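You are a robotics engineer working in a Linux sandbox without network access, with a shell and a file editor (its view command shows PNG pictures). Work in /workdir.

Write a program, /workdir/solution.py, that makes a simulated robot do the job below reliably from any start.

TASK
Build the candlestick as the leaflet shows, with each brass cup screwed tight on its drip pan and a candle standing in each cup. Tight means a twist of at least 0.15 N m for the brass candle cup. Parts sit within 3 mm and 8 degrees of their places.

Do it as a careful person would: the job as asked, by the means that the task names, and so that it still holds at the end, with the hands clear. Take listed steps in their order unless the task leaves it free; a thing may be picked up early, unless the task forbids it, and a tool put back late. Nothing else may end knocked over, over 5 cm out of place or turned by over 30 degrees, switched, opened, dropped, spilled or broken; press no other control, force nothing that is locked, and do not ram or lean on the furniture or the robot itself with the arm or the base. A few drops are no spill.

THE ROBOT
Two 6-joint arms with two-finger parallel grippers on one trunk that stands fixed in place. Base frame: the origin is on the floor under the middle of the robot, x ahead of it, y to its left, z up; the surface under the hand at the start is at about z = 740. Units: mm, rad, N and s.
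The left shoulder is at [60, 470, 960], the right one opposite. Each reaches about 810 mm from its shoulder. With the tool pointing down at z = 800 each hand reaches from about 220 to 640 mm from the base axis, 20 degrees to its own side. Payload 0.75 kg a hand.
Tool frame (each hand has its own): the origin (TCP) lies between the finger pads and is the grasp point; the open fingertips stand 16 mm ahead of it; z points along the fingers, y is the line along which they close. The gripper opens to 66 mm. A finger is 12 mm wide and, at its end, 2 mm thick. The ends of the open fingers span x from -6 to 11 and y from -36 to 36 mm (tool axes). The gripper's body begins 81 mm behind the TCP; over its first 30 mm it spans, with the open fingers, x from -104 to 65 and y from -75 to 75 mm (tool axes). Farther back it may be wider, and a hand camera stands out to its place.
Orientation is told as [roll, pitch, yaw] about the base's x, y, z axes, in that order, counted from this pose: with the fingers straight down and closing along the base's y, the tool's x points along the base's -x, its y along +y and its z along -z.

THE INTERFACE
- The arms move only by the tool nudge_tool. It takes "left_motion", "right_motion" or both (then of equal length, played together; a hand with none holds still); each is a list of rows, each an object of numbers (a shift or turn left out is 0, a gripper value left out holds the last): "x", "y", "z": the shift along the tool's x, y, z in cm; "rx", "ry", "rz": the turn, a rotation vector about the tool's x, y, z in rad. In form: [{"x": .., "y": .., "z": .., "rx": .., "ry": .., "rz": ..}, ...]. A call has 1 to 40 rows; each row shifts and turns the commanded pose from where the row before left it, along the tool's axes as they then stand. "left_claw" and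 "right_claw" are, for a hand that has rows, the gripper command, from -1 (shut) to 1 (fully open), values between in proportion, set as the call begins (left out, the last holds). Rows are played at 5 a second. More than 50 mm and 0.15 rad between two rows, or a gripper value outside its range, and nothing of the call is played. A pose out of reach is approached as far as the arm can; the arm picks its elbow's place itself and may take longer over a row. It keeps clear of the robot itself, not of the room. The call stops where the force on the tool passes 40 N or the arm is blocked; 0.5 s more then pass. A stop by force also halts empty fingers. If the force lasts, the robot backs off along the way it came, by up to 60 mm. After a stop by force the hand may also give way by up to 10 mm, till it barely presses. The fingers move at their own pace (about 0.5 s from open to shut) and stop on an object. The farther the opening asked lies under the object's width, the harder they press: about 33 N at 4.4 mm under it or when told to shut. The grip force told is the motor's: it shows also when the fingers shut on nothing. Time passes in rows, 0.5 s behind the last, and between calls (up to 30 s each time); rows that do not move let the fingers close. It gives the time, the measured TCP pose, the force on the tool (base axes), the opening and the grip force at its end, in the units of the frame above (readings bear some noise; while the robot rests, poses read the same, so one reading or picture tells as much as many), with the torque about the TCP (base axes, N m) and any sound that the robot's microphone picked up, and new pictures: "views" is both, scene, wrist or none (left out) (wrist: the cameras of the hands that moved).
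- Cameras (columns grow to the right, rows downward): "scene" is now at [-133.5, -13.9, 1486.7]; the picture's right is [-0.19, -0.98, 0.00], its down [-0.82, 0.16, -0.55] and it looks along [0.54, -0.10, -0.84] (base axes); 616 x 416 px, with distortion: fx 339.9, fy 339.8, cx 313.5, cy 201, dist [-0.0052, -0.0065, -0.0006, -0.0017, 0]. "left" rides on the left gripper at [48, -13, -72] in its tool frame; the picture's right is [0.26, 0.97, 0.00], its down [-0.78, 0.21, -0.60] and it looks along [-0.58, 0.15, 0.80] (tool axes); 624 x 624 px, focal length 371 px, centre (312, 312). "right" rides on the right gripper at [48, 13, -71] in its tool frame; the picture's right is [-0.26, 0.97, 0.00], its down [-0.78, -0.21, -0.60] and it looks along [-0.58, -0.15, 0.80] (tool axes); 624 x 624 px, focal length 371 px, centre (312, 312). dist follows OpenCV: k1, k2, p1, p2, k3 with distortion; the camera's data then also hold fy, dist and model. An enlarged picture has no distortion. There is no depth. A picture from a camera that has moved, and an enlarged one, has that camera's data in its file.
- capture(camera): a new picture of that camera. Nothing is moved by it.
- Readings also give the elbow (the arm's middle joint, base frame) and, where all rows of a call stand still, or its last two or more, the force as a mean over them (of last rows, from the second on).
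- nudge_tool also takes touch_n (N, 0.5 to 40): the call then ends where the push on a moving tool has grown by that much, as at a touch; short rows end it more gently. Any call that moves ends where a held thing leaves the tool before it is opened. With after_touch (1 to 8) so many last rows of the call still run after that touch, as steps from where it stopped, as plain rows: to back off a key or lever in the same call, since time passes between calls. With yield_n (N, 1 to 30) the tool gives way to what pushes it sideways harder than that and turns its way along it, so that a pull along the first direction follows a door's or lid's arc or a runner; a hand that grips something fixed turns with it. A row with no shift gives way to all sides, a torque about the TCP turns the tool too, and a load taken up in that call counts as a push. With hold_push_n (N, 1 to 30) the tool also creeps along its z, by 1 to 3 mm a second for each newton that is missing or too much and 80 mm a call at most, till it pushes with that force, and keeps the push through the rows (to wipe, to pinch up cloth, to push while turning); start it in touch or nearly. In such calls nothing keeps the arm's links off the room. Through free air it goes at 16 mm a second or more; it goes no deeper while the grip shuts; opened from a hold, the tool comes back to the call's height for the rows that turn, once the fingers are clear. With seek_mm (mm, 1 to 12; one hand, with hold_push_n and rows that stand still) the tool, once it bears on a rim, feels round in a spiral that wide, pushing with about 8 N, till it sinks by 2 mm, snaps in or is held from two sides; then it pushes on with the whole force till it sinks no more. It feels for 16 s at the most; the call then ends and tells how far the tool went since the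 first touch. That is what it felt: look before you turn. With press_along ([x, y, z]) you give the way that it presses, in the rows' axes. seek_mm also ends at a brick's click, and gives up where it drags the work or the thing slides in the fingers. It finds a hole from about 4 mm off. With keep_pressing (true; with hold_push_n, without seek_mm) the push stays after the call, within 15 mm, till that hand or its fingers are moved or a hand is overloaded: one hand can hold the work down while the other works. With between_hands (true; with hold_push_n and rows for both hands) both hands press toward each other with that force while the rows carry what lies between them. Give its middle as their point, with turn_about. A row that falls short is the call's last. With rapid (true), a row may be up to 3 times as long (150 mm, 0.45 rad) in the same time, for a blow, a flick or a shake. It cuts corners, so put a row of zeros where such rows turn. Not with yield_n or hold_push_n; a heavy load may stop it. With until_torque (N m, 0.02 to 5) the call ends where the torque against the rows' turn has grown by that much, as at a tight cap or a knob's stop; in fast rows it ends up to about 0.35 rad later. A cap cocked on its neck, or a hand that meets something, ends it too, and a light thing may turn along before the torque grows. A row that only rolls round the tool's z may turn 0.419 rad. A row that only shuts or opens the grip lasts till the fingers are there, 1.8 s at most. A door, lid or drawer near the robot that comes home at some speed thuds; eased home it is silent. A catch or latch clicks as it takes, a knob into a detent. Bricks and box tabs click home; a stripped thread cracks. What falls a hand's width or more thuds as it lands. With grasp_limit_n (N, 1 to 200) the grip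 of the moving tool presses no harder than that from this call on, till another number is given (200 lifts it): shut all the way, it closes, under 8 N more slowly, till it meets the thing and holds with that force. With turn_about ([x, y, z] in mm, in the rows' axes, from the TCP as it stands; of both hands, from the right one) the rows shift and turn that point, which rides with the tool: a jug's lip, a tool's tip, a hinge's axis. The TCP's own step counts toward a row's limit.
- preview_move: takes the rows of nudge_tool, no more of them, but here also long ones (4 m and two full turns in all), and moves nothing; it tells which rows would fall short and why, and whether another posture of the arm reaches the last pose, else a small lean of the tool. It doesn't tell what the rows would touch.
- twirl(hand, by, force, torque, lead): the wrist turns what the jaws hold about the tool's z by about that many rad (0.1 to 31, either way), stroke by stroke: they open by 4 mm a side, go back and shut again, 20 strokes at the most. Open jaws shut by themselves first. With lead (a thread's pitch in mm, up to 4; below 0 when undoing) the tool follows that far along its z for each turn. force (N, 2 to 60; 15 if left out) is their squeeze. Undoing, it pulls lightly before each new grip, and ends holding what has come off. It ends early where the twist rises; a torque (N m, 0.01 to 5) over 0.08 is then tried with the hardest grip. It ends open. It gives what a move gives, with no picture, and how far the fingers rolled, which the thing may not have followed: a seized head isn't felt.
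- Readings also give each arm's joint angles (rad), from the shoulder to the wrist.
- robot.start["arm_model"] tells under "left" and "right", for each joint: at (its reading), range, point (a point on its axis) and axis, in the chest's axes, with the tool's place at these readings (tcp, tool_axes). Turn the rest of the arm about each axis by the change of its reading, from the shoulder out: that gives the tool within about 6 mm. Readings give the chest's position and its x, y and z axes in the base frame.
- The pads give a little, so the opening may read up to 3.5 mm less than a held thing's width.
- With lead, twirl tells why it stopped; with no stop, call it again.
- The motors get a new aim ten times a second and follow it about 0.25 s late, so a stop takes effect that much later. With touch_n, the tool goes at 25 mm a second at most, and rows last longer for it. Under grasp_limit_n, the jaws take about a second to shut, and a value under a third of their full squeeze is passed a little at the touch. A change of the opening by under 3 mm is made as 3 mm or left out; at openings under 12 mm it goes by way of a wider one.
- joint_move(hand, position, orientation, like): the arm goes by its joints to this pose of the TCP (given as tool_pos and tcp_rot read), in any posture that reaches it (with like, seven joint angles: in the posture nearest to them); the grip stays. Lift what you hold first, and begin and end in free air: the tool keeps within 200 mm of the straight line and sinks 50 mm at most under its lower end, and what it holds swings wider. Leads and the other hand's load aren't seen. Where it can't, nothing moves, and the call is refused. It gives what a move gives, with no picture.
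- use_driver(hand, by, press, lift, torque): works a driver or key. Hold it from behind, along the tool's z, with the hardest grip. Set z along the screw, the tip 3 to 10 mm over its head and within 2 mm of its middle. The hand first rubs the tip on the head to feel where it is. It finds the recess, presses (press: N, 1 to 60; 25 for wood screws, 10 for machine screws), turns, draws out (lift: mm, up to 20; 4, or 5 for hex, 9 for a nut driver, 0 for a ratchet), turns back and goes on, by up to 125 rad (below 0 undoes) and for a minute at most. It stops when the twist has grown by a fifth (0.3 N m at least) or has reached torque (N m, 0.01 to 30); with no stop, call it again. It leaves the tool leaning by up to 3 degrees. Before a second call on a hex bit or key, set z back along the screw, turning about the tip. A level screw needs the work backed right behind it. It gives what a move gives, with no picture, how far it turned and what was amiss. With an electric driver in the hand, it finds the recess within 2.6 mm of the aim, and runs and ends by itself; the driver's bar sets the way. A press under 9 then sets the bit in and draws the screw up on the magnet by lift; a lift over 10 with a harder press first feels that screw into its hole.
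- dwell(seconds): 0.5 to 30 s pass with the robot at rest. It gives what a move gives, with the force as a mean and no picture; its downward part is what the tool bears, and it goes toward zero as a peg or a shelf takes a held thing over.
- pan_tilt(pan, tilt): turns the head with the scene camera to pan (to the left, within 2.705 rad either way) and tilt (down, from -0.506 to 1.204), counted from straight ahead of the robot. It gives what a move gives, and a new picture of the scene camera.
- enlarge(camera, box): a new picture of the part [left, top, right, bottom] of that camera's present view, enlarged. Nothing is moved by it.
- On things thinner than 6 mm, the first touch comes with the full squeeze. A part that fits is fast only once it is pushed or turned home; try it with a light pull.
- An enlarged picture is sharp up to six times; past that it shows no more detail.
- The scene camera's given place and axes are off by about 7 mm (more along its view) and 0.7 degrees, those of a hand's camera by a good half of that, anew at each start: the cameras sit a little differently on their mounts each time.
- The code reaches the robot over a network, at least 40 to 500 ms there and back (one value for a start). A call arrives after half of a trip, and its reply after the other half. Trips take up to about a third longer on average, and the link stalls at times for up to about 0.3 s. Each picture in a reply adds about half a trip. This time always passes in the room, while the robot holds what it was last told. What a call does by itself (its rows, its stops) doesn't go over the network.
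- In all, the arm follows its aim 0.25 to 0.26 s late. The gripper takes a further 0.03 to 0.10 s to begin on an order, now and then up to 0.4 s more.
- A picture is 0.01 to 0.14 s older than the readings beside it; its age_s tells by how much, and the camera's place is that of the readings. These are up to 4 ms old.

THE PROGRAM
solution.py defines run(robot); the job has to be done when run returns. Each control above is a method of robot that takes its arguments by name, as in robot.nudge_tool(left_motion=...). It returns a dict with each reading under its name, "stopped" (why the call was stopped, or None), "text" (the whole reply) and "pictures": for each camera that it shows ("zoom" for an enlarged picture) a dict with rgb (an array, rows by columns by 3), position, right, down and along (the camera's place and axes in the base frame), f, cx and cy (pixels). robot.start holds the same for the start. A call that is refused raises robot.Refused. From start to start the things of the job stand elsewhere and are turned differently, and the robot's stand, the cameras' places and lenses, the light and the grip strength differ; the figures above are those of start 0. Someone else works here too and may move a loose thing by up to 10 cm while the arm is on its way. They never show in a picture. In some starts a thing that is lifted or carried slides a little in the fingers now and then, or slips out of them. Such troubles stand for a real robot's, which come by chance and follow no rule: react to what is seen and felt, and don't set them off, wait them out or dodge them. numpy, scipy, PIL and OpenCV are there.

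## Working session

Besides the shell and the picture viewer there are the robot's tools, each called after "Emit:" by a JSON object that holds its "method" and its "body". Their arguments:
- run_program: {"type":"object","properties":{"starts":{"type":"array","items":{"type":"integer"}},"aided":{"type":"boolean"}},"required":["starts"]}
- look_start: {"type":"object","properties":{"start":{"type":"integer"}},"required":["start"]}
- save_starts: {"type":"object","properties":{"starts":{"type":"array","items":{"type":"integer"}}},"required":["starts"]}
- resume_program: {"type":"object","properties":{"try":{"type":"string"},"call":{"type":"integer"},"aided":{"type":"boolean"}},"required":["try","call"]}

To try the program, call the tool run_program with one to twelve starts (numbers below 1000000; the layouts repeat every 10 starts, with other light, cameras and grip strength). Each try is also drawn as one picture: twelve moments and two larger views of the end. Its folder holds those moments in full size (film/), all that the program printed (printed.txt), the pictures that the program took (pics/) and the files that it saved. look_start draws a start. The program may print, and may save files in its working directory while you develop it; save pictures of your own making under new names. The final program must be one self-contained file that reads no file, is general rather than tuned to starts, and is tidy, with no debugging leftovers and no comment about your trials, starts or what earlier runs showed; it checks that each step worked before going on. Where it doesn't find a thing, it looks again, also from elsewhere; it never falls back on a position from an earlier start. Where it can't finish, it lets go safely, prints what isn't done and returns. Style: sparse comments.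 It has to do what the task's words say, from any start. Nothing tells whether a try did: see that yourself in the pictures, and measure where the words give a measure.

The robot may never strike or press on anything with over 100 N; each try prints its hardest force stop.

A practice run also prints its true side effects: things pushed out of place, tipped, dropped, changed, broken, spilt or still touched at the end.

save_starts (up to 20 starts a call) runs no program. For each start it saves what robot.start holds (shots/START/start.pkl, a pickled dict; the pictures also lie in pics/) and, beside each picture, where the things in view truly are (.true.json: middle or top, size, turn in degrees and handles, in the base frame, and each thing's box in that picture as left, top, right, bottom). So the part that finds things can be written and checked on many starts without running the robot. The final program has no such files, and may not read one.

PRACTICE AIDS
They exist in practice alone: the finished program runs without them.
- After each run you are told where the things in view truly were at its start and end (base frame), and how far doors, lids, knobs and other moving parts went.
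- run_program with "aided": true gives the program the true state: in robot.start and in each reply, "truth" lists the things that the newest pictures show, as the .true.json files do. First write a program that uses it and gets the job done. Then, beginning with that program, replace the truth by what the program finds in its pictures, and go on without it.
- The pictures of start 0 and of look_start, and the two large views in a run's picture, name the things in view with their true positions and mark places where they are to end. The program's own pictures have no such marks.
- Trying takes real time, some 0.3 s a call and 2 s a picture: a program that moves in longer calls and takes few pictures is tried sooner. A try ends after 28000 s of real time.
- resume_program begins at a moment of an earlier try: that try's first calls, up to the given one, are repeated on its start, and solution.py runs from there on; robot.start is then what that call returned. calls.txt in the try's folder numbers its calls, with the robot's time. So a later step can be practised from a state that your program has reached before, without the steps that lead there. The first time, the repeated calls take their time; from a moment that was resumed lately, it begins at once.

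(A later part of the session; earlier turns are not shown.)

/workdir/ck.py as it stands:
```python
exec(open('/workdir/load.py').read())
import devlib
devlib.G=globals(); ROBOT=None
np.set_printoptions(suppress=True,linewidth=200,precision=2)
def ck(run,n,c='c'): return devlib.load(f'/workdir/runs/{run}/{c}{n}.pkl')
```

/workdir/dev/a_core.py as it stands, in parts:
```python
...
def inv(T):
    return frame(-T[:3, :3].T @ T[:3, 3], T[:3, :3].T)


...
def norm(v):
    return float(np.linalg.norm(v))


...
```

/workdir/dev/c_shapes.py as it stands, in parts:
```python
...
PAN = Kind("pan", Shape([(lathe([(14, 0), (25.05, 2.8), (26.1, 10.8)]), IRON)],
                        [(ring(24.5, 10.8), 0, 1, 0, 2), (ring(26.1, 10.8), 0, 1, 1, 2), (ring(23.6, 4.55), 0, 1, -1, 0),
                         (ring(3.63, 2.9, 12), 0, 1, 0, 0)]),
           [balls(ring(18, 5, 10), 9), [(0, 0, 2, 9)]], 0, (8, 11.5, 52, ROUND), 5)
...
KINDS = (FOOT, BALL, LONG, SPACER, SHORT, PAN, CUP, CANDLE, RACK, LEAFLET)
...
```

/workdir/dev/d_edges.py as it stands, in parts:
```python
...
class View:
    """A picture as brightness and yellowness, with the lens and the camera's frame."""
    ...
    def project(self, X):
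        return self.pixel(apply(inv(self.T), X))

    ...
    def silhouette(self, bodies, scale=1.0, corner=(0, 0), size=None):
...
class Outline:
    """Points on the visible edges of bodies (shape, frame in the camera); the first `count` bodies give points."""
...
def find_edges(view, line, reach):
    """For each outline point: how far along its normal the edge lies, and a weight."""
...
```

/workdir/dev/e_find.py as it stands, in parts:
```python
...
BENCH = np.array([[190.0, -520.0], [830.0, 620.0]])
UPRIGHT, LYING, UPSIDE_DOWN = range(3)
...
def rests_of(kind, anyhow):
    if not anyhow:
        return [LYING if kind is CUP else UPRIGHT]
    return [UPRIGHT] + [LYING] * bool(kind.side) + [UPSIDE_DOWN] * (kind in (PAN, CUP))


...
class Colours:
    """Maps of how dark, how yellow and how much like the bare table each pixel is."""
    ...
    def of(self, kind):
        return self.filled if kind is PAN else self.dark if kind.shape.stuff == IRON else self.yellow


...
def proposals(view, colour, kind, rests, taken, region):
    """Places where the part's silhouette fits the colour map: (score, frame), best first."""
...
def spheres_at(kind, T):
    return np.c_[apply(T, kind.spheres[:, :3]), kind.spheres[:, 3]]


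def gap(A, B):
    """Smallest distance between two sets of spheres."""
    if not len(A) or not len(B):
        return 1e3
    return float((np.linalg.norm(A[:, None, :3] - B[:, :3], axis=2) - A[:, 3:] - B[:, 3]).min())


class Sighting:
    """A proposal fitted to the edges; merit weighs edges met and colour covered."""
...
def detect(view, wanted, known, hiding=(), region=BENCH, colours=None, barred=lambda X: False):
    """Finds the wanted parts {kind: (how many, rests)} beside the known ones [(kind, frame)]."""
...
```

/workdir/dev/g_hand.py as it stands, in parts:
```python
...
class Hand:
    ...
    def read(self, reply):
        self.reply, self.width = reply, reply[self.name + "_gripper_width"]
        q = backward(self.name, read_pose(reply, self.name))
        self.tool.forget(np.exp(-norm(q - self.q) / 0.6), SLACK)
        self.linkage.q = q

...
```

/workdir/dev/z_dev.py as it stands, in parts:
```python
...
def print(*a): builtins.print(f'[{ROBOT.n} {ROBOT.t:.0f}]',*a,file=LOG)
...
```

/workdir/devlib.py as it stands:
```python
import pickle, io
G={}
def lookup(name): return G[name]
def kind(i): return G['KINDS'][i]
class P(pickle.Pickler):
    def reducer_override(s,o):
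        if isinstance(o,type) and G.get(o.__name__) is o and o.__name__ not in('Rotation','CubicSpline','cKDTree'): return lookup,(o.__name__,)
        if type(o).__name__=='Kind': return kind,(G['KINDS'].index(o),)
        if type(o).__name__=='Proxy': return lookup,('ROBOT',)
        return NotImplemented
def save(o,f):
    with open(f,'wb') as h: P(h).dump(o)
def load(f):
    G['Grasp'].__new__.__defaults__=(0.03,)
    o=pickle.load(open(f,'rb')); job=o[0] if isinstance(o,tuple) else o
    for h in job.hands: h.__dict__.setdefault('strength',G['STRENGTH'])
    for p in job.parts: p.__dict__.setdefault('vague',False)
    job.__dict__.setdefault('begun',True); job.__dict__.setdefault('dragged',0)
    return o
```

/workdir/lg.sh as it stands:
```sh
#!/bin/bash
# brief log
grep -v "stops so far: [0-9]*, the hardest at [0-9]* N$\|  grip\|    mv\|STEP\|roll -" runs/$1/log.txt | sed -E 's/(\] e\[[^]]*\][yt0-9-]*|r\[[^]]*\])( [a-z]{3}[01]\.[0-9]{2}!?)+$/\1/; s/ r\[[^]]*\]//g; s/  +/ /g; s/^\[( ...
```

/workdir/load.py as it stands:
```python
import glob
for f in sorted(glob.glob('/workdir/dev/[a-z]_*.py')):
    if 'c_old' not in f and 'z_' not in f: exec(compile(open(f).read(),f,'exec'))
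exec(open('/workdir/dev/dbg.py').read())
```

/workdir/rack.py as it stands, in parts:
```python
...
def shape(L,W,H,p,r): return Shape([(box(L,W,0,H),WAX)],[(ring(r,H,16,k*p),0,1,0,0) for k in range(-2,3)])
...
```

View /workdir/m.png

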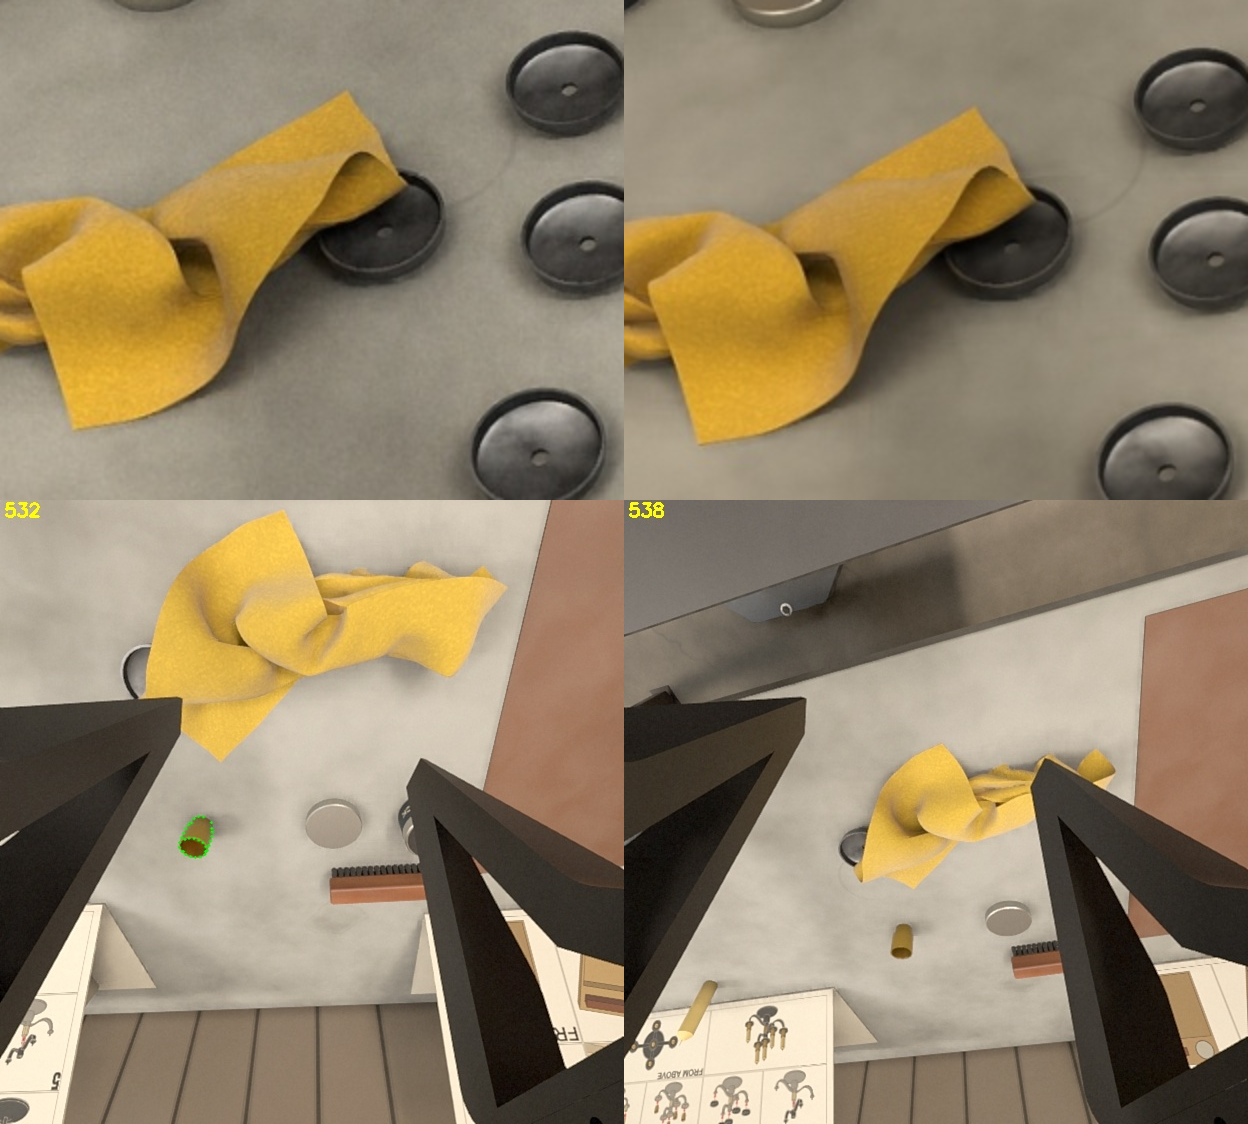

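```bash
cd /workdir; sed -n 1,243p dev/d_edges.py
```

```text
# ---------------------------------------------------------------- pictures and edge fitting

class View:
    """A picture as brightness and yellowness, with the lens and the camera's frame."""

    def __init__(self, rgb, f, cx, cy, T):
        self.rgb, self.f, self.c, self.T = rgb, f, np.array([cx, cy]), T
        self.h, self.w = rgb.shape[:2]
        self._layers = None

    @classmethod
    def of(cls, pic):
        T = frame(pic["position"], np.stack([pic["right"], pic["down"], pic["along"]], 1))
        T[:3, :3] = Rotation.from_matrix(T[:3, :3]).as_matrix()
        return cls(np.ascontiguousarray(pic["rgb"][..., :3]), pic["f"], pic["cx"] - 0.5, pic["cy"] - 0.5, T)

    @classmethod
    def stitched(cls, pics, f):
        tiles = [cls.of(pic) for pic in pics]
        low = np.min([-v.c / v.f for v in tiles], 0)
        size = ((np.max([([v.w, v.h] - v.c) / v.f for v in tiles], 0) - low) * f).astype(int)
        rgb = np.zeros((size[1], size[0], 3), np.uint8)
        for v in tiles:
            M = np.c_[np.eye(2) * f / v.f, -f * (low + v.c / v.f)]
            cv2.warpAffine(v.rgb, M, tuple(size), rgb, cv2.INTER_LINEAR, cv2.BORDER_TRANSPARENT)
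        return cls(rgb, f, *(-low * f), tiles[0].T)

    @property
    def layers(self):
        if self._layers is None:
            c = cv2.GaussianBlur(self.rgb.astype(np.float32), (0, 0), 0.7)
            self._layers = cv2.transform(c, np.float32([[0.33, 0.42, 0.25], [0.6, 0.4, -1.0]]))
        return self._layers

    def pixel(self, P):
        return self.c + self.f * P[..., :2] / np.maximum(P[..., 2:], 5.0)

    def project(self, X):
        return self.pixel(apply(inv(self.T), X))

    def ray(self, uv):
        d = (np.asarray(uv, float) - self.c) / self.f
        return np.concatenate([d, np.ones(d.shape[:-1] + (1,))], -1) @ self.T[:3, :3].T

    def on_plane(self, uv, z):
        d = self.ray(uv)
        return self.T[:3, 3] + d * (z - self.T[2, 3]) / d[..., 2:]

    def inside(self, uv, rim=3):
        return (uv[..., 0] > rim) & (uv[..., 0] < self.w - 1 - rim) & (uv[..., 1] > rim) & (uv[..., 1] < self.h - 1 - rim)

    def silhouette(self, bodies, scale=1.0, corner=(0, 0), size=None):
        mask = np.zeros(size or (round(self.h * scale), round(self.w * scale)), np.uint8)
        for shape, T in bodies:
            P = apply(T, shape.V)
            uv = np.round(np.clip((self.pixel(P) + 0.5) * scale - 0.5 - corner, -9000, 9000) * 8).astype(np.int32)
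            for a, b, stuff in shape.pieces:
                if P[a:b, 2].min() > 5 or stuff == BLACK:
                    cv2.fillConvexPoly(mask, cv2.convexHull(uv[a:b]), 1, cv2.LINE_8, 3)
        return mask

    def sample(self, uv, image=None):
        uv = np.asarray(uv, np.float32)
        image = self.layers if image is None else image
        out = cv2.remap(image, uv.reshape(len(uv), -1, 2), None, cv2.INTER_LINEAR, borderMode=cv2.BORDER_REPLICATE)
        return out.reshape(uv.shape[:-1] + image.shape[2:])


class Outline:
    """Points on the visible edges of bodies (shape, frame in the camera); the first `count` bodies give points."""

    def __init__(self, view, bodies, count, step=5.0, margin=2.0):
        polygons, halves = [], {}
        for k, (shape, T) in enumerate(bodies):
            P = apply(T, shape.V)
            uv = view.pixel(P)
            first = len(polygons)
            for a, b, stuff in shape.pieces:
                ok = P[a:b, 2].min() > 5 or stuff == BLACK
                hull = a + cv2.convexHull(uv[a:b].astype(np.float32), returnPoints=False)[:, 0]
                polygons.append((k, hull, uv[hull], stuff, norm(P[a:b].mean(0)), -1, ok))
            eye = inv(T)[:3, 3]
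            for a, b, piece, side, half, finest in shape.loops if k < count else ():
                middle = shape.V[a:b].mean(0)
                sight = eye - middle
                if side * sight[2] > 0.25 * norm(sight) and polygons[first + piece][6] and view.f > finest * norm(sight):
                    loop = np.arange(a, b)
                    if cv2.contourArea(uv[loop].astype(np.float32), True) < 0:
                        loop = loop[::-1]
                    halves[len(polygons)] = half * (shape.V[loop] - middle) @ sight >= 0
                    polygons.append((k, loop, uv[loop], LINE, 0.0, first + piece, True))
        self.label = np.full((view.h, view.w), -1, np.int16)
        for i in sorted(range(len(polygons)), key=lambda i: -polygons[i][4]):
            if polygons[i][5] < 0 and polygons[i][6]:
                corners = np.round(np.clip(polygons[i][2], -9000, 9000) * 8).astype(np.int32)
                cv2.fillConvexPoly(self.label, corners, i, cv2.LINE_8, 3)
        rows = []
        for i, (k, index, uv, stuff, _, host, ok) in enumerate(polygons):
            if k >= count or not ok:
                continue
            side = np.roll(uv, -1, 0) - uv
            size = np.maximum(np.hypot(*side.T), 1e-6)
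            arc = np.r_[0, np.cumsum(size)]
            s = np.arange(step / 2, min(arc[-1], 4000), step)
            j = np.searchsorted(arc, s) - 1
            if i in halves:
                s, j = s[halves[i][j]], j[halves[i][j]]
            mix = (s - arc[j]) / size[j]
            rows.append(np.c_[uv[j] + side[j] * mix[:, None], side[j, 1] / size[j], -side[j, 0] / size[j],
                              index[j], np.roll(index, -1)[j], mix, np.full((len(s), 4), (k, stuff, i, host))])
        rows = np.vstack(rows) if rows else np.zeros((0, 11))
        rows = rows[view.inside(rows[:, :2], margin + 3)]
        stuffs = np.array([p[3] for p in polygons] + [-1])
        owners = np.array([p[0] for p in polygons] + [-1])

        def label_at(offset):
            at = np.round(rows[:, :2] + offset * rows[:, 2:4]).astype(int)
            return self.label[at[:, 1], at[:, 0]]

        inner, outer, rim = label_at(-1.5), label_at(margin), label_at(0.9)
        body, stuff, piece, host = rows[:, 7:].T.astype(int)
        shown = (owners[inner] == body) & (stuffs[inner] == stuff) & (label_at(0) >= 0)
        behind = np.array([p[4] for p in polygons] + [1e9])
        dark = np.isin(stuffs, (IRON, BLACK))
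        clear = lambda j: (j < 0) | ((behind[j] > behind[piece]) & (stuffs[j] != stuff) & ~(dark[j] & dark[piece]))
        keep = np.where(host < 0, shown & clear(outer) & (clear(rim) | (rim == piece)), (inner == host) & (outer == host))
        if bodies[0][0].stuff == IRON and len(rows):
            light, yellow = view.sample(rows[:, :2] - 2 * rows[:, 2:4]).T
            keep &= yellow < 0.55 * (light + 10)
        rows = rows[keep]
        self.owner = owners
        self.uv, self.normal = rows[:, :2], rows[:, 2:4]
        self.a, self.b, self.mix = rows[:, 4].astype(int), rows[:, 5].astype(int), rows[:, 6:7]
        self.body, self.stuff = rows[:, 7].astype(int), rows[:, 8].astype(int)
        self.X = np.zeros((len(rows), 3))
        for k in range(count):
            m = self.body == k
            V = bodies[k][0].V
            self.X[m] = V[self.a[m]] * (1 - self.mix[m]) + V[self.b[m]] * self.mix[m]


def edge_strength(inner, outer, stuff):
    """How well the step from the inner to the outer colour suits an edge of that stuff."""
    level = 0.5 * (inner[..., 0] + outer[..., 0]) + 25
    light = (outer[..., 0] - inner[..., 0]) / level
    yellow = (inner[..., 1] - outer[..., 1]) / level
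    stuff = stuff.reshape((-1,) + (1,) * (light.ndim - 1))
    dark = np.hypot(np.maximum(light, -0.35 * light), 0.8 * np.minimum(yellow, 0))
    gold = np.hypot(np.maximum(yellow, 0), 0.35 * light)
    return np.where((stuff == BRASS) | (stuff == WAX), gold,
                    np.where((stuff == LINE) | (stuff == STEEL), np.hypot(light, 0.7 * yellow), dark))


def best_shift(view, line, reach):
    """The shift of the whole outline, in pixels, that puts it on edges, and how well it does."""
    pick = np.unique(np.linspace(0, len(line.uv) - 1, 140).astype(int))
    stride = max(1.5, reach / 20)
    grid = np.arange(-reach, reach + 0.1, stride)
    shifts = np.stack(np.meshgrid(grid, grid), -1).reshape(-1, 2)
    shifts = shifts[np.hypot(*shifts.T) <= reach]
    at = line.uv[pick, None] + shifts
    off = line.normal[pick, None] * max(1.5, 0.8 * stride)
    strength = edge_strength(view.sample(at - off), view.sample(at + off), line.stuff[pick])
    score = (strength / (strength + 0.15) * view.inside(at)).mean(0) * (1 - 0.12 * (shifts ** 2).sum(1) / reach ** 2)
    return shifts[np.argmax(score)], float(score.max())


def find_edges(view, line, reach):
    """For each outline point: how far along its normal the edge lies, and a weight."""
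    steps = np.arange(-int(reach) - 2, int(reach) + 3)
    at = line.uv[:, None] + line.normal[:, None] * steps[:, None]
    side = line.normal[:, None, ::-1] * [-1.3, 1.3]
    strip = (view.sample(at - side) + view.sample(at) + view.sample(at + side)) / 3
    strength = edge_strength(strip[:, :-2], strip[:, 2:], line.stuff)
    slope = np.linalg.norm((strip[:, 2:] - strip[:, :-2]) * np.float32([1, 0.7]), axis=2)
    peak = (slope[:, 1:-1] >= slope[:, :-2]) & (slope[:, 1:-1] >= slope[:, 2:])
    merit = strength[:, 1:-1] / (strength[:, 1:-1] + 0.25) * peak * np.exp(-0.5 * (steps[2:-2] / (0.7 * reach)) ** 2)
    j = merit.argmax(1) + 1
    i = np.arange(len(j))
    before, here, after = slope[i, j - 1], slope[i, j], slope[i, j + 1]
    offset = steps[j + 1] + np.clip(0.5 * (before - after) / np.minimum(before - 2 * here + after, -1e-6), -0.5, 0.5)
    weight = np.clip((strength[i, j] - 0.035) / 0.12, 0, 1) * peak[i, j - 1]
    return offset, weight


def edge_rows(view, line, frames):
    """Change of each point's normal offset with a small move (shift, turn) of its body in its own axes."""
    J = np.zeros((len(line.uv), 6))
    for k, T in enumerate(frames):
        m = line.body == k
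        P = apply(T, line.X[m])
        n = line.normal[m]
        g = view.f / P[:, 2:] * np.c_[n, -(n * P[:, :2]).sum(1) / P[:, 2]] @ T[:3, :3]
        J[m] = np.c_[g, np.cross(line.X[m], g)]
    return J


class Fit:
    """Frame T of a rigid group in the camera; H and v say what the edges alone tell about a small move from it."""

    def __init__(self, T, H, v, count, points):
        self.T, self.H, self.v, self.count, self.points = T, H, v, count, points
        self.share, self.believed = count / max(points, 1), False


def fit_edges(view, group, T, prior, hiding=(), search=0.0, reaches=(7, 5, 3, 2.5, 2)):
    """Fits a group [(shape, frame in the group)] whose frame in the camera is near T; prior is a 6 x 6 information matrix."""
    start = T

    def outline(T):
        return Outline(view, [(s, T @ F) for s, F in group] + list(hiding), len(group), step)

    size = max(norm(apply(F, s.middle)) * 0.3 + s.radius for s, F in group) * view.f / max(T[2, 3], 40)
    step = float(np.clip(size / 18, 2.5, 7))
    grain = float(np.clip(0.35 * view.f / norm(T[:3, 3]), 1, 1.7)) if group[0][0].stuff != BLACK else 1.0
    for index, reach in enumerate(((None,) if search else ()) + tuple(reaches)):
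        line = outline(T)
        if len(line.uv) < 10:
            return Fit(start, np.zeros((6, 6)), np.zeros(6), 0, 0)
        for k, (_, F) in enumerate(group):
            line.X[line.body == k] = apply(F, line.X[line.body == k])
        line.body[:] = 0
        J = edge_rows(view, line, [T])
        if reach is None:
            offset = line.normal @ best_shift(view, line, search)[0]
            weight, reach = np.ones(len(offset)), 1e3
        else:
            reach *= grain
            offset, weight = find_edges(view, line, reach)
        moved, move = untwist(inv(start) @ T), np.zeros(6)
        noise = max(0.6, 0.3 * min(reach, 6)) * np.sqrt(max(1.0, len(offset) / 40))
        for scale in (1.0, 0.5, 0.35, 0.35):
            w = weight / (1 + ((offset - J @ move) / (scale * reach)) ** 2) ** 2 / noise ** 2
            H, v = (J.T * w) @ J, (J.T * w) @ offset
            move = np.linalg.solve(H + prior, v - prior @ moved)
        T = T @ twist(move)
    good = (np.abs(offset - J @ move) < grain) & (weight > 0.3)
    return Fit(T, H, v - H @ move, int(good.sum()), len(good))


def spread(*sigmas):
    return np.diag(1 / np.array(sigmas, float) ** 2)
```

```bash
cd /workdir; cat > x5.py <<'E'
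exec(open('ck.py').read())
import pickle,glob
for r in sys.argv[1:]:
    f=sorted(glob.glob(f'runs/{r}/s*.pkl'),key=lambda f:int(f.split('/s')[-1][:-4]))[0]
    rgb,ff,c,T=pickle.load(open(f,'rb')); v=View(rgb,ff,*c,T); col=Colours(v)
    ps=proposals(v,col.of(PAN),PAN,[UPRIGHT],np.zeros(rgb.shape[:2],np.float32),BENCH)
    print(r,len(ps))
    for k,(sc,P) in enumerate(ps[:16]):
        s=Sighting(v,col,PAN,P,[])
        if s.merit>0.3: print('  ',k,round(sc,2),s.T[:2,3].round(),'merit %.2f share %.2f fill %.2f seen %.2f'%(s.merit,s.fit.share,s.fill,s.seen),s.fit.points)
E
python3 x5.py 021_start8 027_start18 031_start28
```

```text
021_start8 57
   0 0.88 [412.  38.] merit 0.86 share 0.86 fill 0.97 seen 1.00 115
   1 0.86 [307. 173.] merit 0.77 share 0.77 fill 0.98 seen 1.00 124
   2 0.83 [408. 165.] merit 0.84 share 0.84 fill 0.98 seen 1.00 116
   3 0.8 [492. 183.] merit 0.79 share 0.79 fill 0.98 seen 1.00 106
   5 0.55 [415. 251.] merit 0.67 share 0.67 fill 0.99 seen 0.75 72
   9 0.51 [568. 472.] merit 0.41 share 0.41 fill 1.00 seen 1.00 103
   10 0.5 [690. -12.] merit 0.46 share 0.46 fill 0.89 seen 1.00 91
   15 0.43 [739.   1.] merit 0.38 share 0.38 fill 0.74 seen 0.80 73
027_start18 56
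   0 0.88 [411.  29.] merit 0.87 share 0.87 fill 0.98 seen 1.00 115
   1 0.84 [305. 163.] merit 0.74 share 0.74 fill 0.98 seen 1.00 127
   2 0.82 [407. 155.] merit 0.85 share 0.85 fill 0.98 seen 1.00 109
   3 0.81 [490. 173.] merit 0.83 share 0.83 fill 0.98 seen 1.00 109
   4 0.58 [ 674. -411.] merit 0.30 share 0.30 fill 0.86 seen 1.00 93
   5 0.56 [413. 241.] merit 0.71 share 0.71 fill 0.99 seen 0.74 72
   7 0.52 [564. 459.] merit 0.39 share 0.39 fill 0.99 seen 1.00 101
   8 0.48 [693. -23.] merit 0.47 share 0.47 fill 0.88 seen 1.00 92
   9 0.46 [ 741. -235.] merit 0.31 share 0.31 fill 0.87 seen 0.98 84
   12 0.42 [743.  -9.] merit 0.34 share 0.34 fill 0.73 seen 0.81 70
031_start28 56
   0 0.88 [403.  25.] merit 0.84 share 0.84 fill 0.98 seen 1.00 107
   1 0.85 [299. 160.] merit 0.80 share 0.80 fill 0.98 seen 1.00 127
   2 0.81 [399. 151.] merit 0.84 share 0.84 fill 0.98 seen 1.00 116
   3 0.8 [481. 168.] merit 0.84 share 0.84 fill 0.98 seen 1.00 109
   4 0.58 [ 660. -410.] merit 0.36 share 0.36 fill 0.80 seen 1.00 96
   5 0.56 [405. 237.] merit 0.51 share 0.51 fill 0.99 seen 0.74 76
   7 0.53 [554. 452.] merit 0.42 share 0.42 fill 0.99 seen 1.00 102
   9 0.49 [ 725. -230.] merit 0.31 share 0.31 fill 0.84 seen 0.99 87
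   10 0.47 [679. -27.] merit 0.44 share 0.44 fill 0.87 seen 1.00 91
   14 0.41 [719. -26.] merit 0.43 share 0.43 fill 0.84 seen 0.89 70
```

```bash
cd /workdir; cat > x6.py <<'E'
exec(open('ck.py').read())
import pickle,glob
ims=[]
for r in sys.argv[1:]:
    f=sorted(glob.glob(f'runs/{r}/s*.pkl'),key=lambda f:int(f.split('/s')[-1][:-4]))[0]
    rgb,ff,c,T=pickle.load(open(f,'rb')); v=View(rgb,ff,*c,T); col=Colours(v)
    ps=proposals(v,col.of(PAN),PAN,[UPRIGHT],np.zeros(rgb.shape[:2],np.float32),BENCH)
    row=[]
    for k,(sc,P) in enumerate(ps[:16]):
        s=Sighting(v,col,PAN,P,[])
        if norm(s.T[:2,3]-(410,243))<20 or s.T[1,3]>440 and s.merit>0.3:
            line=Outline(v,[(PAN.shape,s.fit.T)],1,2.5); off,w=find_edges(v,line,2)
            c0=v.project(s.T[:3,3]).astype(int)-50; im=cv2.resize(rgb[c0[1]:c0[1]+100,c0[0]:c0[0]+100],None,fx=4,fy=4,interpolation=cv2.INTER_CUBIC)
            im=(255*(im/255.)**0.6).astype(np.uint8)
            for q,o,ww in zip(line.uv,off,w): cv2.circle(im,tuple(((q-c0+.5)*4).astype(int)),2,(0,255,0) if abs(o)<1 and ww>.3 else (255,0,0),-1)
            cv2.putText(im,'%.2f'%s.merit,(5,20),0,.7,(255,255,0),2); row.append(im)
    ims.append(np.vstack((row+[np.zeros((400,400,3),np.uint8)]*2)[:2]))
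cv2.imwrite('m.png',np.hstack(ims)[...,::-1])
E
python3 x6.py 021_start8 027_start18 031_start28
```

```text
(no output)
```

View /workdir/m.png

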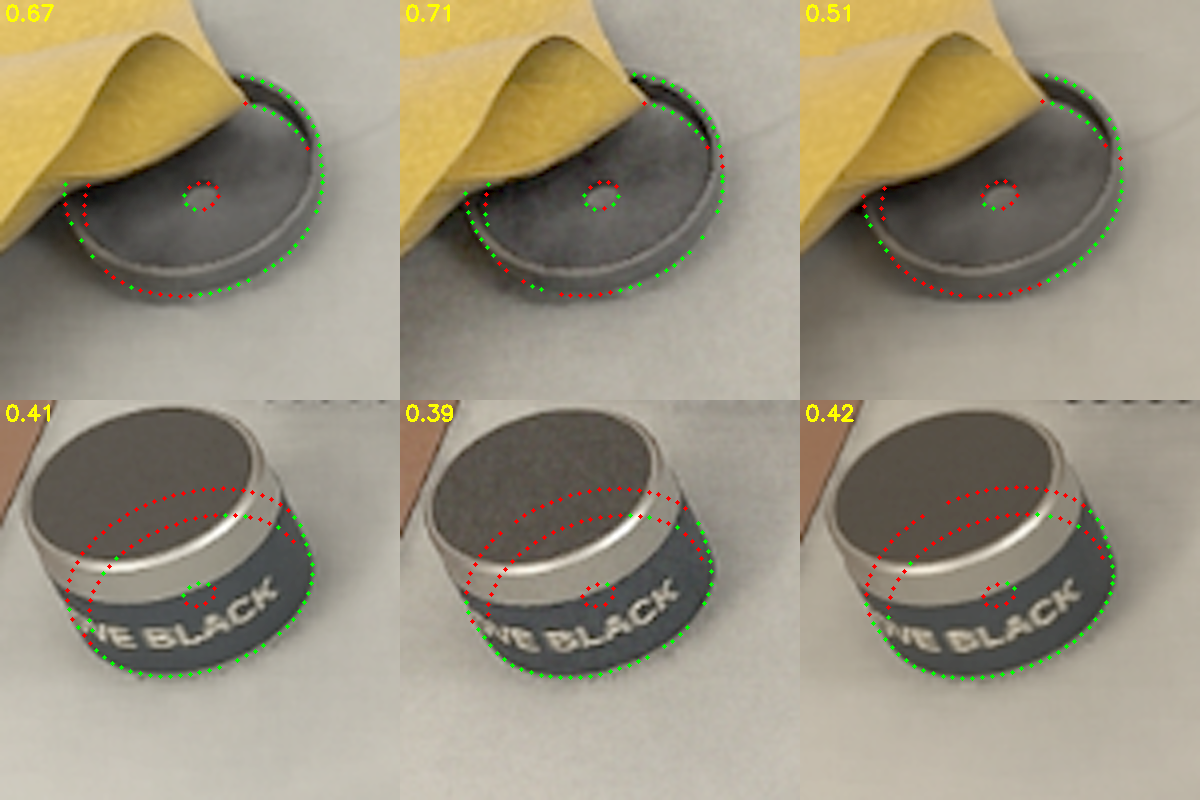

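```bash
cd /workdir; for r in 021_start8 027_start18; do grep -a -A7 -E "PICK [a-z]+ pan rest 0 \[4[01][0-9.]+ +2[34]" runs/$r/log.txt | cut -c1-200; done; cat > x5.py <<'E'
exec(open('ck.py').read())
import glob
for d in sorted(glob.glob('runs/027_*')+glob.glob('runs/031_*')):
    f=sorted(glob.glob(f'{d}/s*.pkl'),key=lambda f:int(f.split('/s')[-1][:-4]))[0]
    rgb,ff,c,T=pickle.load(open(f,'rb')); v=View(rgb,ff,*c,T); col=Colours(v)
    found=detect(v,{k:(k.count,rests_of(k,False)) for k in KINDS[:-1]},[],colours=col)
    print(d[5:],len(found),[(s.kind.name,round(s.merit,2),s.T[:2,3].round().tolist()) for s in found if s.merit<0.72])
E
sed -i '1a import pickle' x5.py; python3 x5.py
```

```text
[603 1183] PICK left pan rest 0 [415.8 240.2 745.4] open 66 tilt 20 q [-0.7 -0.7  1.5  0.4  1.   0.9]
[604 1188]   look l pan0.68/106 d[-0.   0.1  0.1] r[ 0. -0. -0.] e[ 2.8 -1.8  0.4] cup0.93
[607 1192]   sink True -0.8,-0.7,8.3 -0.7,-0.4,5.0 -0.6,0.4,0.2 Fz 3.1
[608 1193]   grip 0 -> 50.1 24.8
[609 1195] FIT pan [317.4 -52.  884.1]
[610 1200]   look l pan0.96/173 d[ 0.2 -0.1  0.8] r[ 0.  -0.1 -0.5] e[ 2.8 -1.3  0.3]t2 sho0.96/49 d[-0.2  0.2 -0.3] r[-0.  -0.1 -0.1] e[ 2.2 -0.8 -0.5]y-1 lon0.77 foo0.93 pan0.95 spa0.00! pan0.96 pan
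[612 1204]   look l pan0.90/180 d[0.  0.  0.2] r[ 0.  -0.1 -0.3] e[ 2.6 -1.2  1. ]t1 sho0.87/46 d[-0.1  0.1  0. ] r[-0.1  0.1  0. ] e[ 2.1 -0.8 -0.5]y-1 lon0.82 foo1.00 pan0.84 pan0.90 spa0.00! pan0.9
[617 1211]   sink True -0.6,2.7,3.3 -0.6,0.6,1.1 -0.8,0.7,0.8 -0.9,0.6,0.7 -0.4,-1.0,1.5 -0.2,-1.1,0.7 Fz 2.6
027_start10 21 [('pan', 0.61, [355.0, 292.0])]
027_start11 21 [('pan', 0.51, [334.0, 450.0])]
027_start12 21 []
027_start13 21 []
027_start14 21 [('pan', 0.67, [289.0, 178.0])]
027_start15 21 []
027_start16 21 []
027_start17 21 []
027_start18 21 [('pan', 0.71, [413.0, 241.0])]
027_start19 21 [('pan', 0.62, [329.0, 253.0])]
031_start20 21 [('pan', 0.61, [356.0, 295.0])]
031_start21 21 [('pan', 0.59, [333.0, 426.0])]
031_start22 21 []
031_start23 21 []
031_start24 21 [('pan', 0.66, [283.0, 166.0])]
031_start25 21 []
031_start26 21 []
031_start27 21 []
031_start28 21 [('pan', 0.58, [589.0, 475.0])]
031_start29 21 []
```

```bash
cd /workdir; cat > x6.py <<'E'
exec(open('ck.py').read())
import pickle,glob
ims=[]
for d in sorted(glob.glob('runs/027_*')+glob.glob('runs/031_*')):
    f=sorted(glob.glob(f'{d}/s*.pkl'),key=lambda f:int(f.split('/s')[-1][:-4]))[0]
    rgb,ff,c,T=pickle.load(open(f,'rb')); v=View(rgb,ff,*c,T); col=Colours(v)
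    found=detect(v,{k:(k.count,rests_of(k,False)) for k in KINDS[:-1]},[],colours=col)
    known=[(s.kind,s.T) for s in found if s.merit>0.72 or s.kind is not PAN]
    bodies=[(k.shape,inv(v.T)@T) for k,T in known]
    ps=[P for _,P in proposals(v,col.of(PAN),PAN,[UPRIGHT],v.silhouette(bodies).astype(np.float32),BENCH) if all(gap(spheres_at(PAN,P),spheres_at(*k))>-7 for k in known)]
    ss=sorted([Sighting(v,col,PAN,P,bodies) for P in ps[:8]],key=lambda s:-s.merit)[:2]
    print(d[5:],[(s.T[:2,3].round().tolist(),'%.2f sh%.2f seen%.2f'%(s.merit,s.fit.share,s.seen)) for s in ss])
    if sum(k is PAN for k,_ in known)<5:
      for s in ss:
        line=Outline(v,[(PAN.shape,s.fit.T)],1,2.5); off,w=find_edges(v,line,2)
        c0=np.maximum(v.project(s.T[:3,3]).astype(int)-45,0); im=cv2.resize(rgb[c0[1]:c0[1]+90,c0[0]:c0[0]+90],(225,225),interpolation=cv2.INTER_CUBIC)
        im=(255*(im/255.)**0.6).astype(np.uint8)
        for q,o,ww in zip(line.uv,off,w): cv2.circle(im,tuple(((q-c0+.5)*2.5).astype(int)),1,(0,255,0) if abs(o)<1 and ww>.3 else (255,0,0),-1)
        cv2.putText(im,'%s %.2f'%(d[-2:],s.merit),(5,20),0,.6,(0,0,255),2); ims.append(im)
ims+=[np.zeros_like(ims[0])]*(-len(ims)%6)
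cv2.imwrite('m.png',np.vstack([np.hstack(ims[i:i+6]) for i in range(0,len(ims),6)])[...,::-1])
E
python3 x6.py
```

```text
027_start10 [([355.0, 292.0], '0.61 sh0.61 seen1.00'), ([827.0, 75.0], '0.49 sh0.49 seen0.78')]
027_start11 [([334.0, 450.0], '0.51 sh0.51 seen1.00'), ([646.0, 171.0], '0.49 sh0.49 seen0.93')]
027_start12 [([752.0, 220.0], '0.43 sh0.43 seen0.81'), ([584.0, 667.0], '0.33 sh0.33 seen1.00')]
027_start13 [([635.0, 567.0], '0.58 sh0.58 seen0.95'), ([796.0, 99.0], '0.44 sh0.44 seen0.91')]
027_start14 [([289.0, 178.0], '0.67 sh0.67 seen1.00'), ([603.0, 602.0], '0.56 sh0.56 seen0.94')]
027_start15 [([569.0, 643.0], '0.46 sh0.46 seen1.00'), ([781.0, 287.0], '0.42 sh0.42 seen0.89')]
027_start16 [([759.0, 165.0], '0.40 sh0.40 seen0.81'), ([557.0, 643.0], '0.39 sh0.39 seen1.00')]
027_start17 [([864.0, -11.0], '0.51 sh0.51 seen1.00'), ([542.0, 638.0], '0.44 sh0.44 seen1.00')]
027_start18 [([413.0, 241.0], '0.71 sh0.71 seen0.74'), ([599.0, 482.0], '0.57 sh0.57 seen0.99')]
027_start19 [([329.0, 253.0], '0.62 sh0.62 seen1.00'), ([804.0, 38.0], '0.46 sh0.47 seen0.80')]
031_start20 [([356.0, 295.0], '0.61 sh0.61 seen1.00'), ([576.0, 507.0], '0.44 sh0.44 seen1.00')]
031_start21 [([333.0, 426.0], '0.59 sh0.59 seen1.00'), ([643.0, 146.0], '0.49 sh0.49 seen0.91')]
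031_start22 [([744.0, 207.0], '0.46 sh0.46 seen0.81'), ([575.0, 655.0], '0.43 sh0.43 seen1.00')]
031_start23 [([617.0, 550.0], '0.49 sh0.49 seen1.00'), ([769.0, 105.0], '0.44 sh0.44 seen1.00')]
031_start24 [([283.0, 166.0], '0.66 sh0.66 seen1.00'), ([589.0, 581.0], '0.57 sh0.57 seen0.94')]
031_start25 [([552.0, 657.0], '0.42 sh0.42 seen1.00'), ([718.0, 286.0], '0.40 sh0.40 seen0.99')]
031_start26 [([576.0, 655.0], '0.42 sh0.42 seen1.00'), ([781.0, 172.0], '0.34 sh0.34 seen0.81')]
031_start27 [([556.0, 659.0], '0.41 sh0.41 seen1.00'), ([776.0, 175.0], '0.40 sh0.40 seen0.82')]
031_start28 [([589.0, 475.0], '0.58 sh0.58 seen0.99'), ([405.0, 237.0], '0.51 sh0.51 seen0.74')]
031_start29 [([593.0, 469.0], '0.59 sh0.59 seen0.99'), ([703.0, -3.0], '0.43 sh0.43 seen0.82')]
```

View /workdir/m.png

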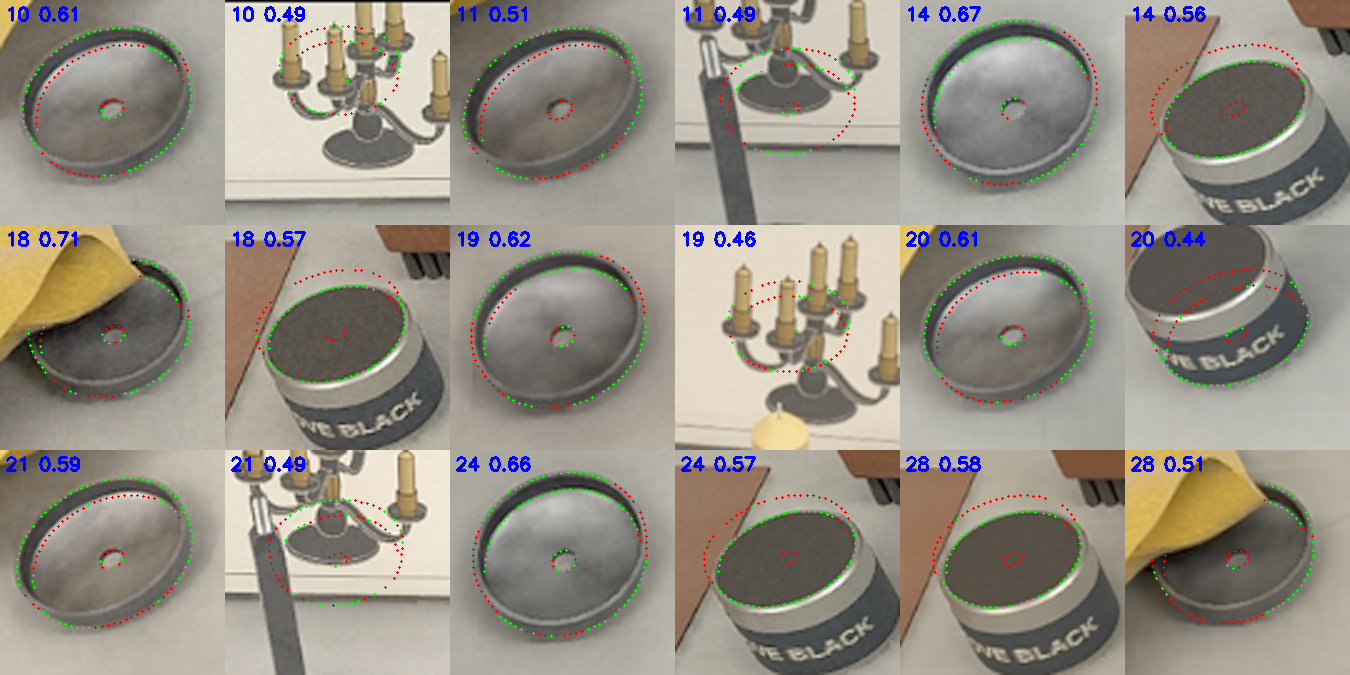

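```bash
cd /workdir; ./lg.sh 031_start22 190 | awk '$1>=228 && $1<=246'; echo; ./lg.sh 031_start22 190 | awk '$1>=280 && $1<=356' | grep -v "^[0-9]* sink True" | head -40
```

```text
230 sink False 1.9,-2.5,9.3 .. 2.6,-1.4,1.8 2.9,-1.7,1.5 Fz 13.0
233 look l cup0.91/134 d[ 0.1 -0.3 0.2] e[ 2.3 -1.2 0.2]
233 PICK left foot rest 0 [489.6 85.8 818.7] open 35.6 tilt 20 q [-0.8 -0.7 1.1 0.2 0.8 -0.6]
234 look l foo0.75/131 d[ 0.1 -0.2 -0.1] e[ 0.6 -1.2 -0.3]y-14
238 sink True -0.4,-0.3,5.4 .. 1.0,-2.1,2.6 0.1,0.6,-2.3 Fz 1.9
240 Trying again: the fingers did not shut on the foot.
240 RECOVER left None
241 PICK left foot rest 0 [489.6 85.8 818.7] open 35.6 tilt 20 q [-0.8 -0.6 1.1 0.2 0.9 -0.6]
242 TEXT nudge_tool stopped in row 6 (left hand): the force on the tool passed its limit at 40 N (the readings are from after the stop); the commanded pose is now the measured one
242 Trying again: the left hand was stopped: stopped in row 6 (left hand): the force on the tool passed its limit at 40 N (the readings are from after the stop); the commanded pose is now th
242 RECOVER left None
242 PICK left foot rest 0 [489.6 85.8 818.7] open 35.6 tilt 20 q [-0.6 -0.5 0.8 -0.4 1.2 1.4]
243 look l foo0.11!/19 d[-0. 0. -0.1]
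243 adopt: unknown []
243 RECOVER left None
243 PICK left foot rest 0 [438.7 67.9 818.7] open 35.6 tilt 20 q [-0.7 -0.7 1.2 -0.3 0.8 0.6]
244 look l foo0.84/160 d[ 0.1 0.7 -0.2] e[ 0.8 -1.5 -0.3]y0
244 RECOVER left None
244 PICK left foot rest 0 [438.8 68.5 818.7] open 35.6 tilt 36 q [-1. -0.6 1.3 0.8 0.8 -1.6]
245 look l foo0.78/155 d[0.4 0.5 0.2] e[ 0.8 -1.1 -0.3]y1

283 height 106.1 lateral [ 0.1 -0. ]
284 sink False -0.1,-0.1,70.1 -0.3,0.0,62.1 Fz -0.6
284 height 98.1 lateral [-0.1 0.2]
286 look r bal0.72/73 d[ 0.1 -0.1 -0. ] e[ 0.4 -0.2 -0.4]y-1t1 foo0.93/67 d[-0.6 0.1 0.1] e[ 0.7 -0.4 -0.2]y1
288 look r bal0.78/70 d[-0.1 0. 0.1] e[ 0.6 -0.5 -0.4]y-1t1 foo1.00/68 d[ 0.1 -0.3 0. ] e[ 0.8 -0.5 -0.2]y0
304 height 108.7 lateral [-0. 0.5]
307 sink False -0.4,0.3,72.7 .. -0.1,0.6,50.0 0.2,1.0,43.8 Fz 11.9
307 height 79.8 lateral [0.8 0.8]
309 look r bal0.72/73 d[ 0.1 -0.1 -0.1] e[ 0.4 -0.4 -0.3]y-1 foo0.93/67 d[-0.4 -0. 0.1] e[ 0.7 -0.5 -0.1]y0
311 look r bal0.76/68 d[-0. 0. 0.1] e[ 0.8 -0.5 -0.4]y-1t1 foo1.00/68 d[ 0.3 -0. -0.1] e[ 0.9 -0.6 -0.1]y0
329 height 109.1 lateral [-0.4 0. ]
331 sink False -0.4,-0.3,73.1 0.2,0.8,66.6 0.0,0.8,58.2 Fz -0.1
331 height 94.2 lateral [0.5 0.7]
333 look r bal0.79/81 d[ 0. -0. -0.] e[ 0.8 -0.3 -0.3]y-1t1 foo0.93/65 d[-0.3 -0. 0.1] e[ 0.8 -0.6 -0.1]y0
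335 look r bal0.77/68 d[-0. 0. 0.] e[ 1.1 -0.8 -0. ]y-0t1 foo1.00/66 d[ 0.2 -0.1 -0. ] e[ 0.9 -0.6 -0.1]y0
351 height 109.1 lateral [-0.2 -0.1]
353 sink False -0.2,-0.3,73.1 0.3,0.1,65.5 -0.3,0.5,55.9 Fz 0.1
353 height 91.9 lateral [0.1 0.6]
354 Trying again: the ball would not go on.
354 RECOVER right ball
355 DOWN [ 397.9 -193.2 740. ] rest 0
356 look r bal0.95/99 d[0.1 0.1 0. ] e[-0.6 -0.4 0.3]y-1t1
```

```bash
cd /workdir; for r in 20 21 22 23 24 25 26 27 28; do echo "== $r"; awk '/FIT (ball|long|spacer|short)/{on=1; printf "\n%s %s:",$1,$4} /seated|Trying/{on=0} on&&/sink/{s=$4; n=NF; last=$(n-2); fz=$n} on&&/height/{printf " %s(%s F%s)",$4,substr(s,1,1),fz}' runs/031_start$r/log.txt; echo; done | cut -c1-260
```

```text
== 20

[180 ball: 108.0(T F3.1) 22.4(T F-0.1)
[221 long: 67.2(T F1.1) 7.5(T F0.7)
[251 spacer: 50.4(T F3.3) -1.5(T F6.4)
[286 short: 17.3(T F-0.1) -1.6(T F7.3)
== 21

[320 ball: 108.1(T F3.9) 104.2(F F13.3) 108.3(T F0.3) 2.8(T F1.0)
[380 long: 66.7(T F-0.5) 5.8(T F1.6)
[418 spacer: 51.4(T F2.4) -1.2(T F13.4)
[460 short: 15.1(T F-0.7) -1.4(T F1.8)
== 22

[263 ball: 106.1(T F-0.6) 98.1(F F-0.6) 108.7(T F0.4) 79.8(F F11.9) 109.1(T F-1.3) 94.2(F F-0.1) 109.1(T F-1.3) 91.9(F F0.1)
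[374 ball: 108.7(T F0.8) 32.1(T F2.6)
[409 long: 68.6(T F1.7) 5.7(T F1.3)
[443 spacer: 50.9(T F0.8) 44.5(F F1.7) 52.3(T F1.7) -1.4(T F14.8)
[502 short: 16.8(T F2.4) -0.8(T F15.2)
== 23

[233 ball: 106.8(T F-1.8) -0.1(F F10.7)
[272 long: 65.5(T F-0.6) 58.4(F F-0.7) 68.7(T F-0.4) 61.0(F F-0.6) 66.4(T F-0.8) 47.6(F F0.5) 65.3(T F0.2) 50.2(F F-1.2)
[384 long: 68.4(T F-0.7) 48.2(F F-1.0) 68.0(T F-0.6) 38.7(F F1.5) 66.3(T F-3.6) 59.9(F F-0.3) 67.9(T F-1.2) 40.6(F F0.6)
[489 long: 66.6(T F-0.6) 0.8(F F4.6)
[532 spacer: 51.8(T F2.9) -0.8(T F13.7)
[570 short: 17.2(T F0.5) -0.7(T F14.8)
== 24

[265 ball: 108.5(T F1.5) 33.1(T F2.8)
[303 long: 68.6(T F0.6) 5.3(T F1.2)
[336 spacer: 51.5(T F2.6) 35.5(F F3.4) 52.2(T F1.7) 45.8(F F2.1) 52.2(T F2.6) 35.7(F F2.7) 51.3(T F0.9) 36.1(F F1.7)
[439 spacer: 52.1(T F0.7) 34.4(F F4.1) 52.2(T F1.6) 35.8(F F1.7) 51.9(T F1.9) 34.0(F F0.6) 51.7(T F2.0) -1.2(T F8.5)
[537 short: 18.0(T F0.8) -0.9(T F9.8)
== 25

[253 ball: 108.5(T F2.6) 34.5(T F2.4)
[289 long: 67.5(T F2.1) 6.5(T F0.9)
[338 spacer: 51.7(T F2.1) -0.5(F F12.5)
[375 short: 17.7(T F-1.4) -1.7(T F2.2)
== 26

[172 ball: 107.1(T F-0.1) 30.5(T F1.9)
[211 long: 68.0(T F2.2) 6.3(T F0.7)
[244 spacer: 51.3(T F2.3) -1.3(T F9.2)
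[280 short: 18.0(T F0.8) -1.3(T F1.6)
== 27

[230 ball: 107.7(T F-1.3) 34.4(T F1.1)
[271 long: 69.1(T F-0.2) 5.4(T F1.1)
[303 spacer: 52.1(T F3.6) -1.4(T F6.6)
[335 short: 18.3(T F0.6) -1.4(T F1.2)
== 28

[252 ball: 109.1(T F1.9) 28.2(T F1.2)
[291 long: 67.7(T F0.1) 4.0(T F1.3)
[330 spacer: 51.0(T F0.3) -1.2(T F11.6)
[370 short: 18.3(T F1.8) -1.4(T F4.3)
```

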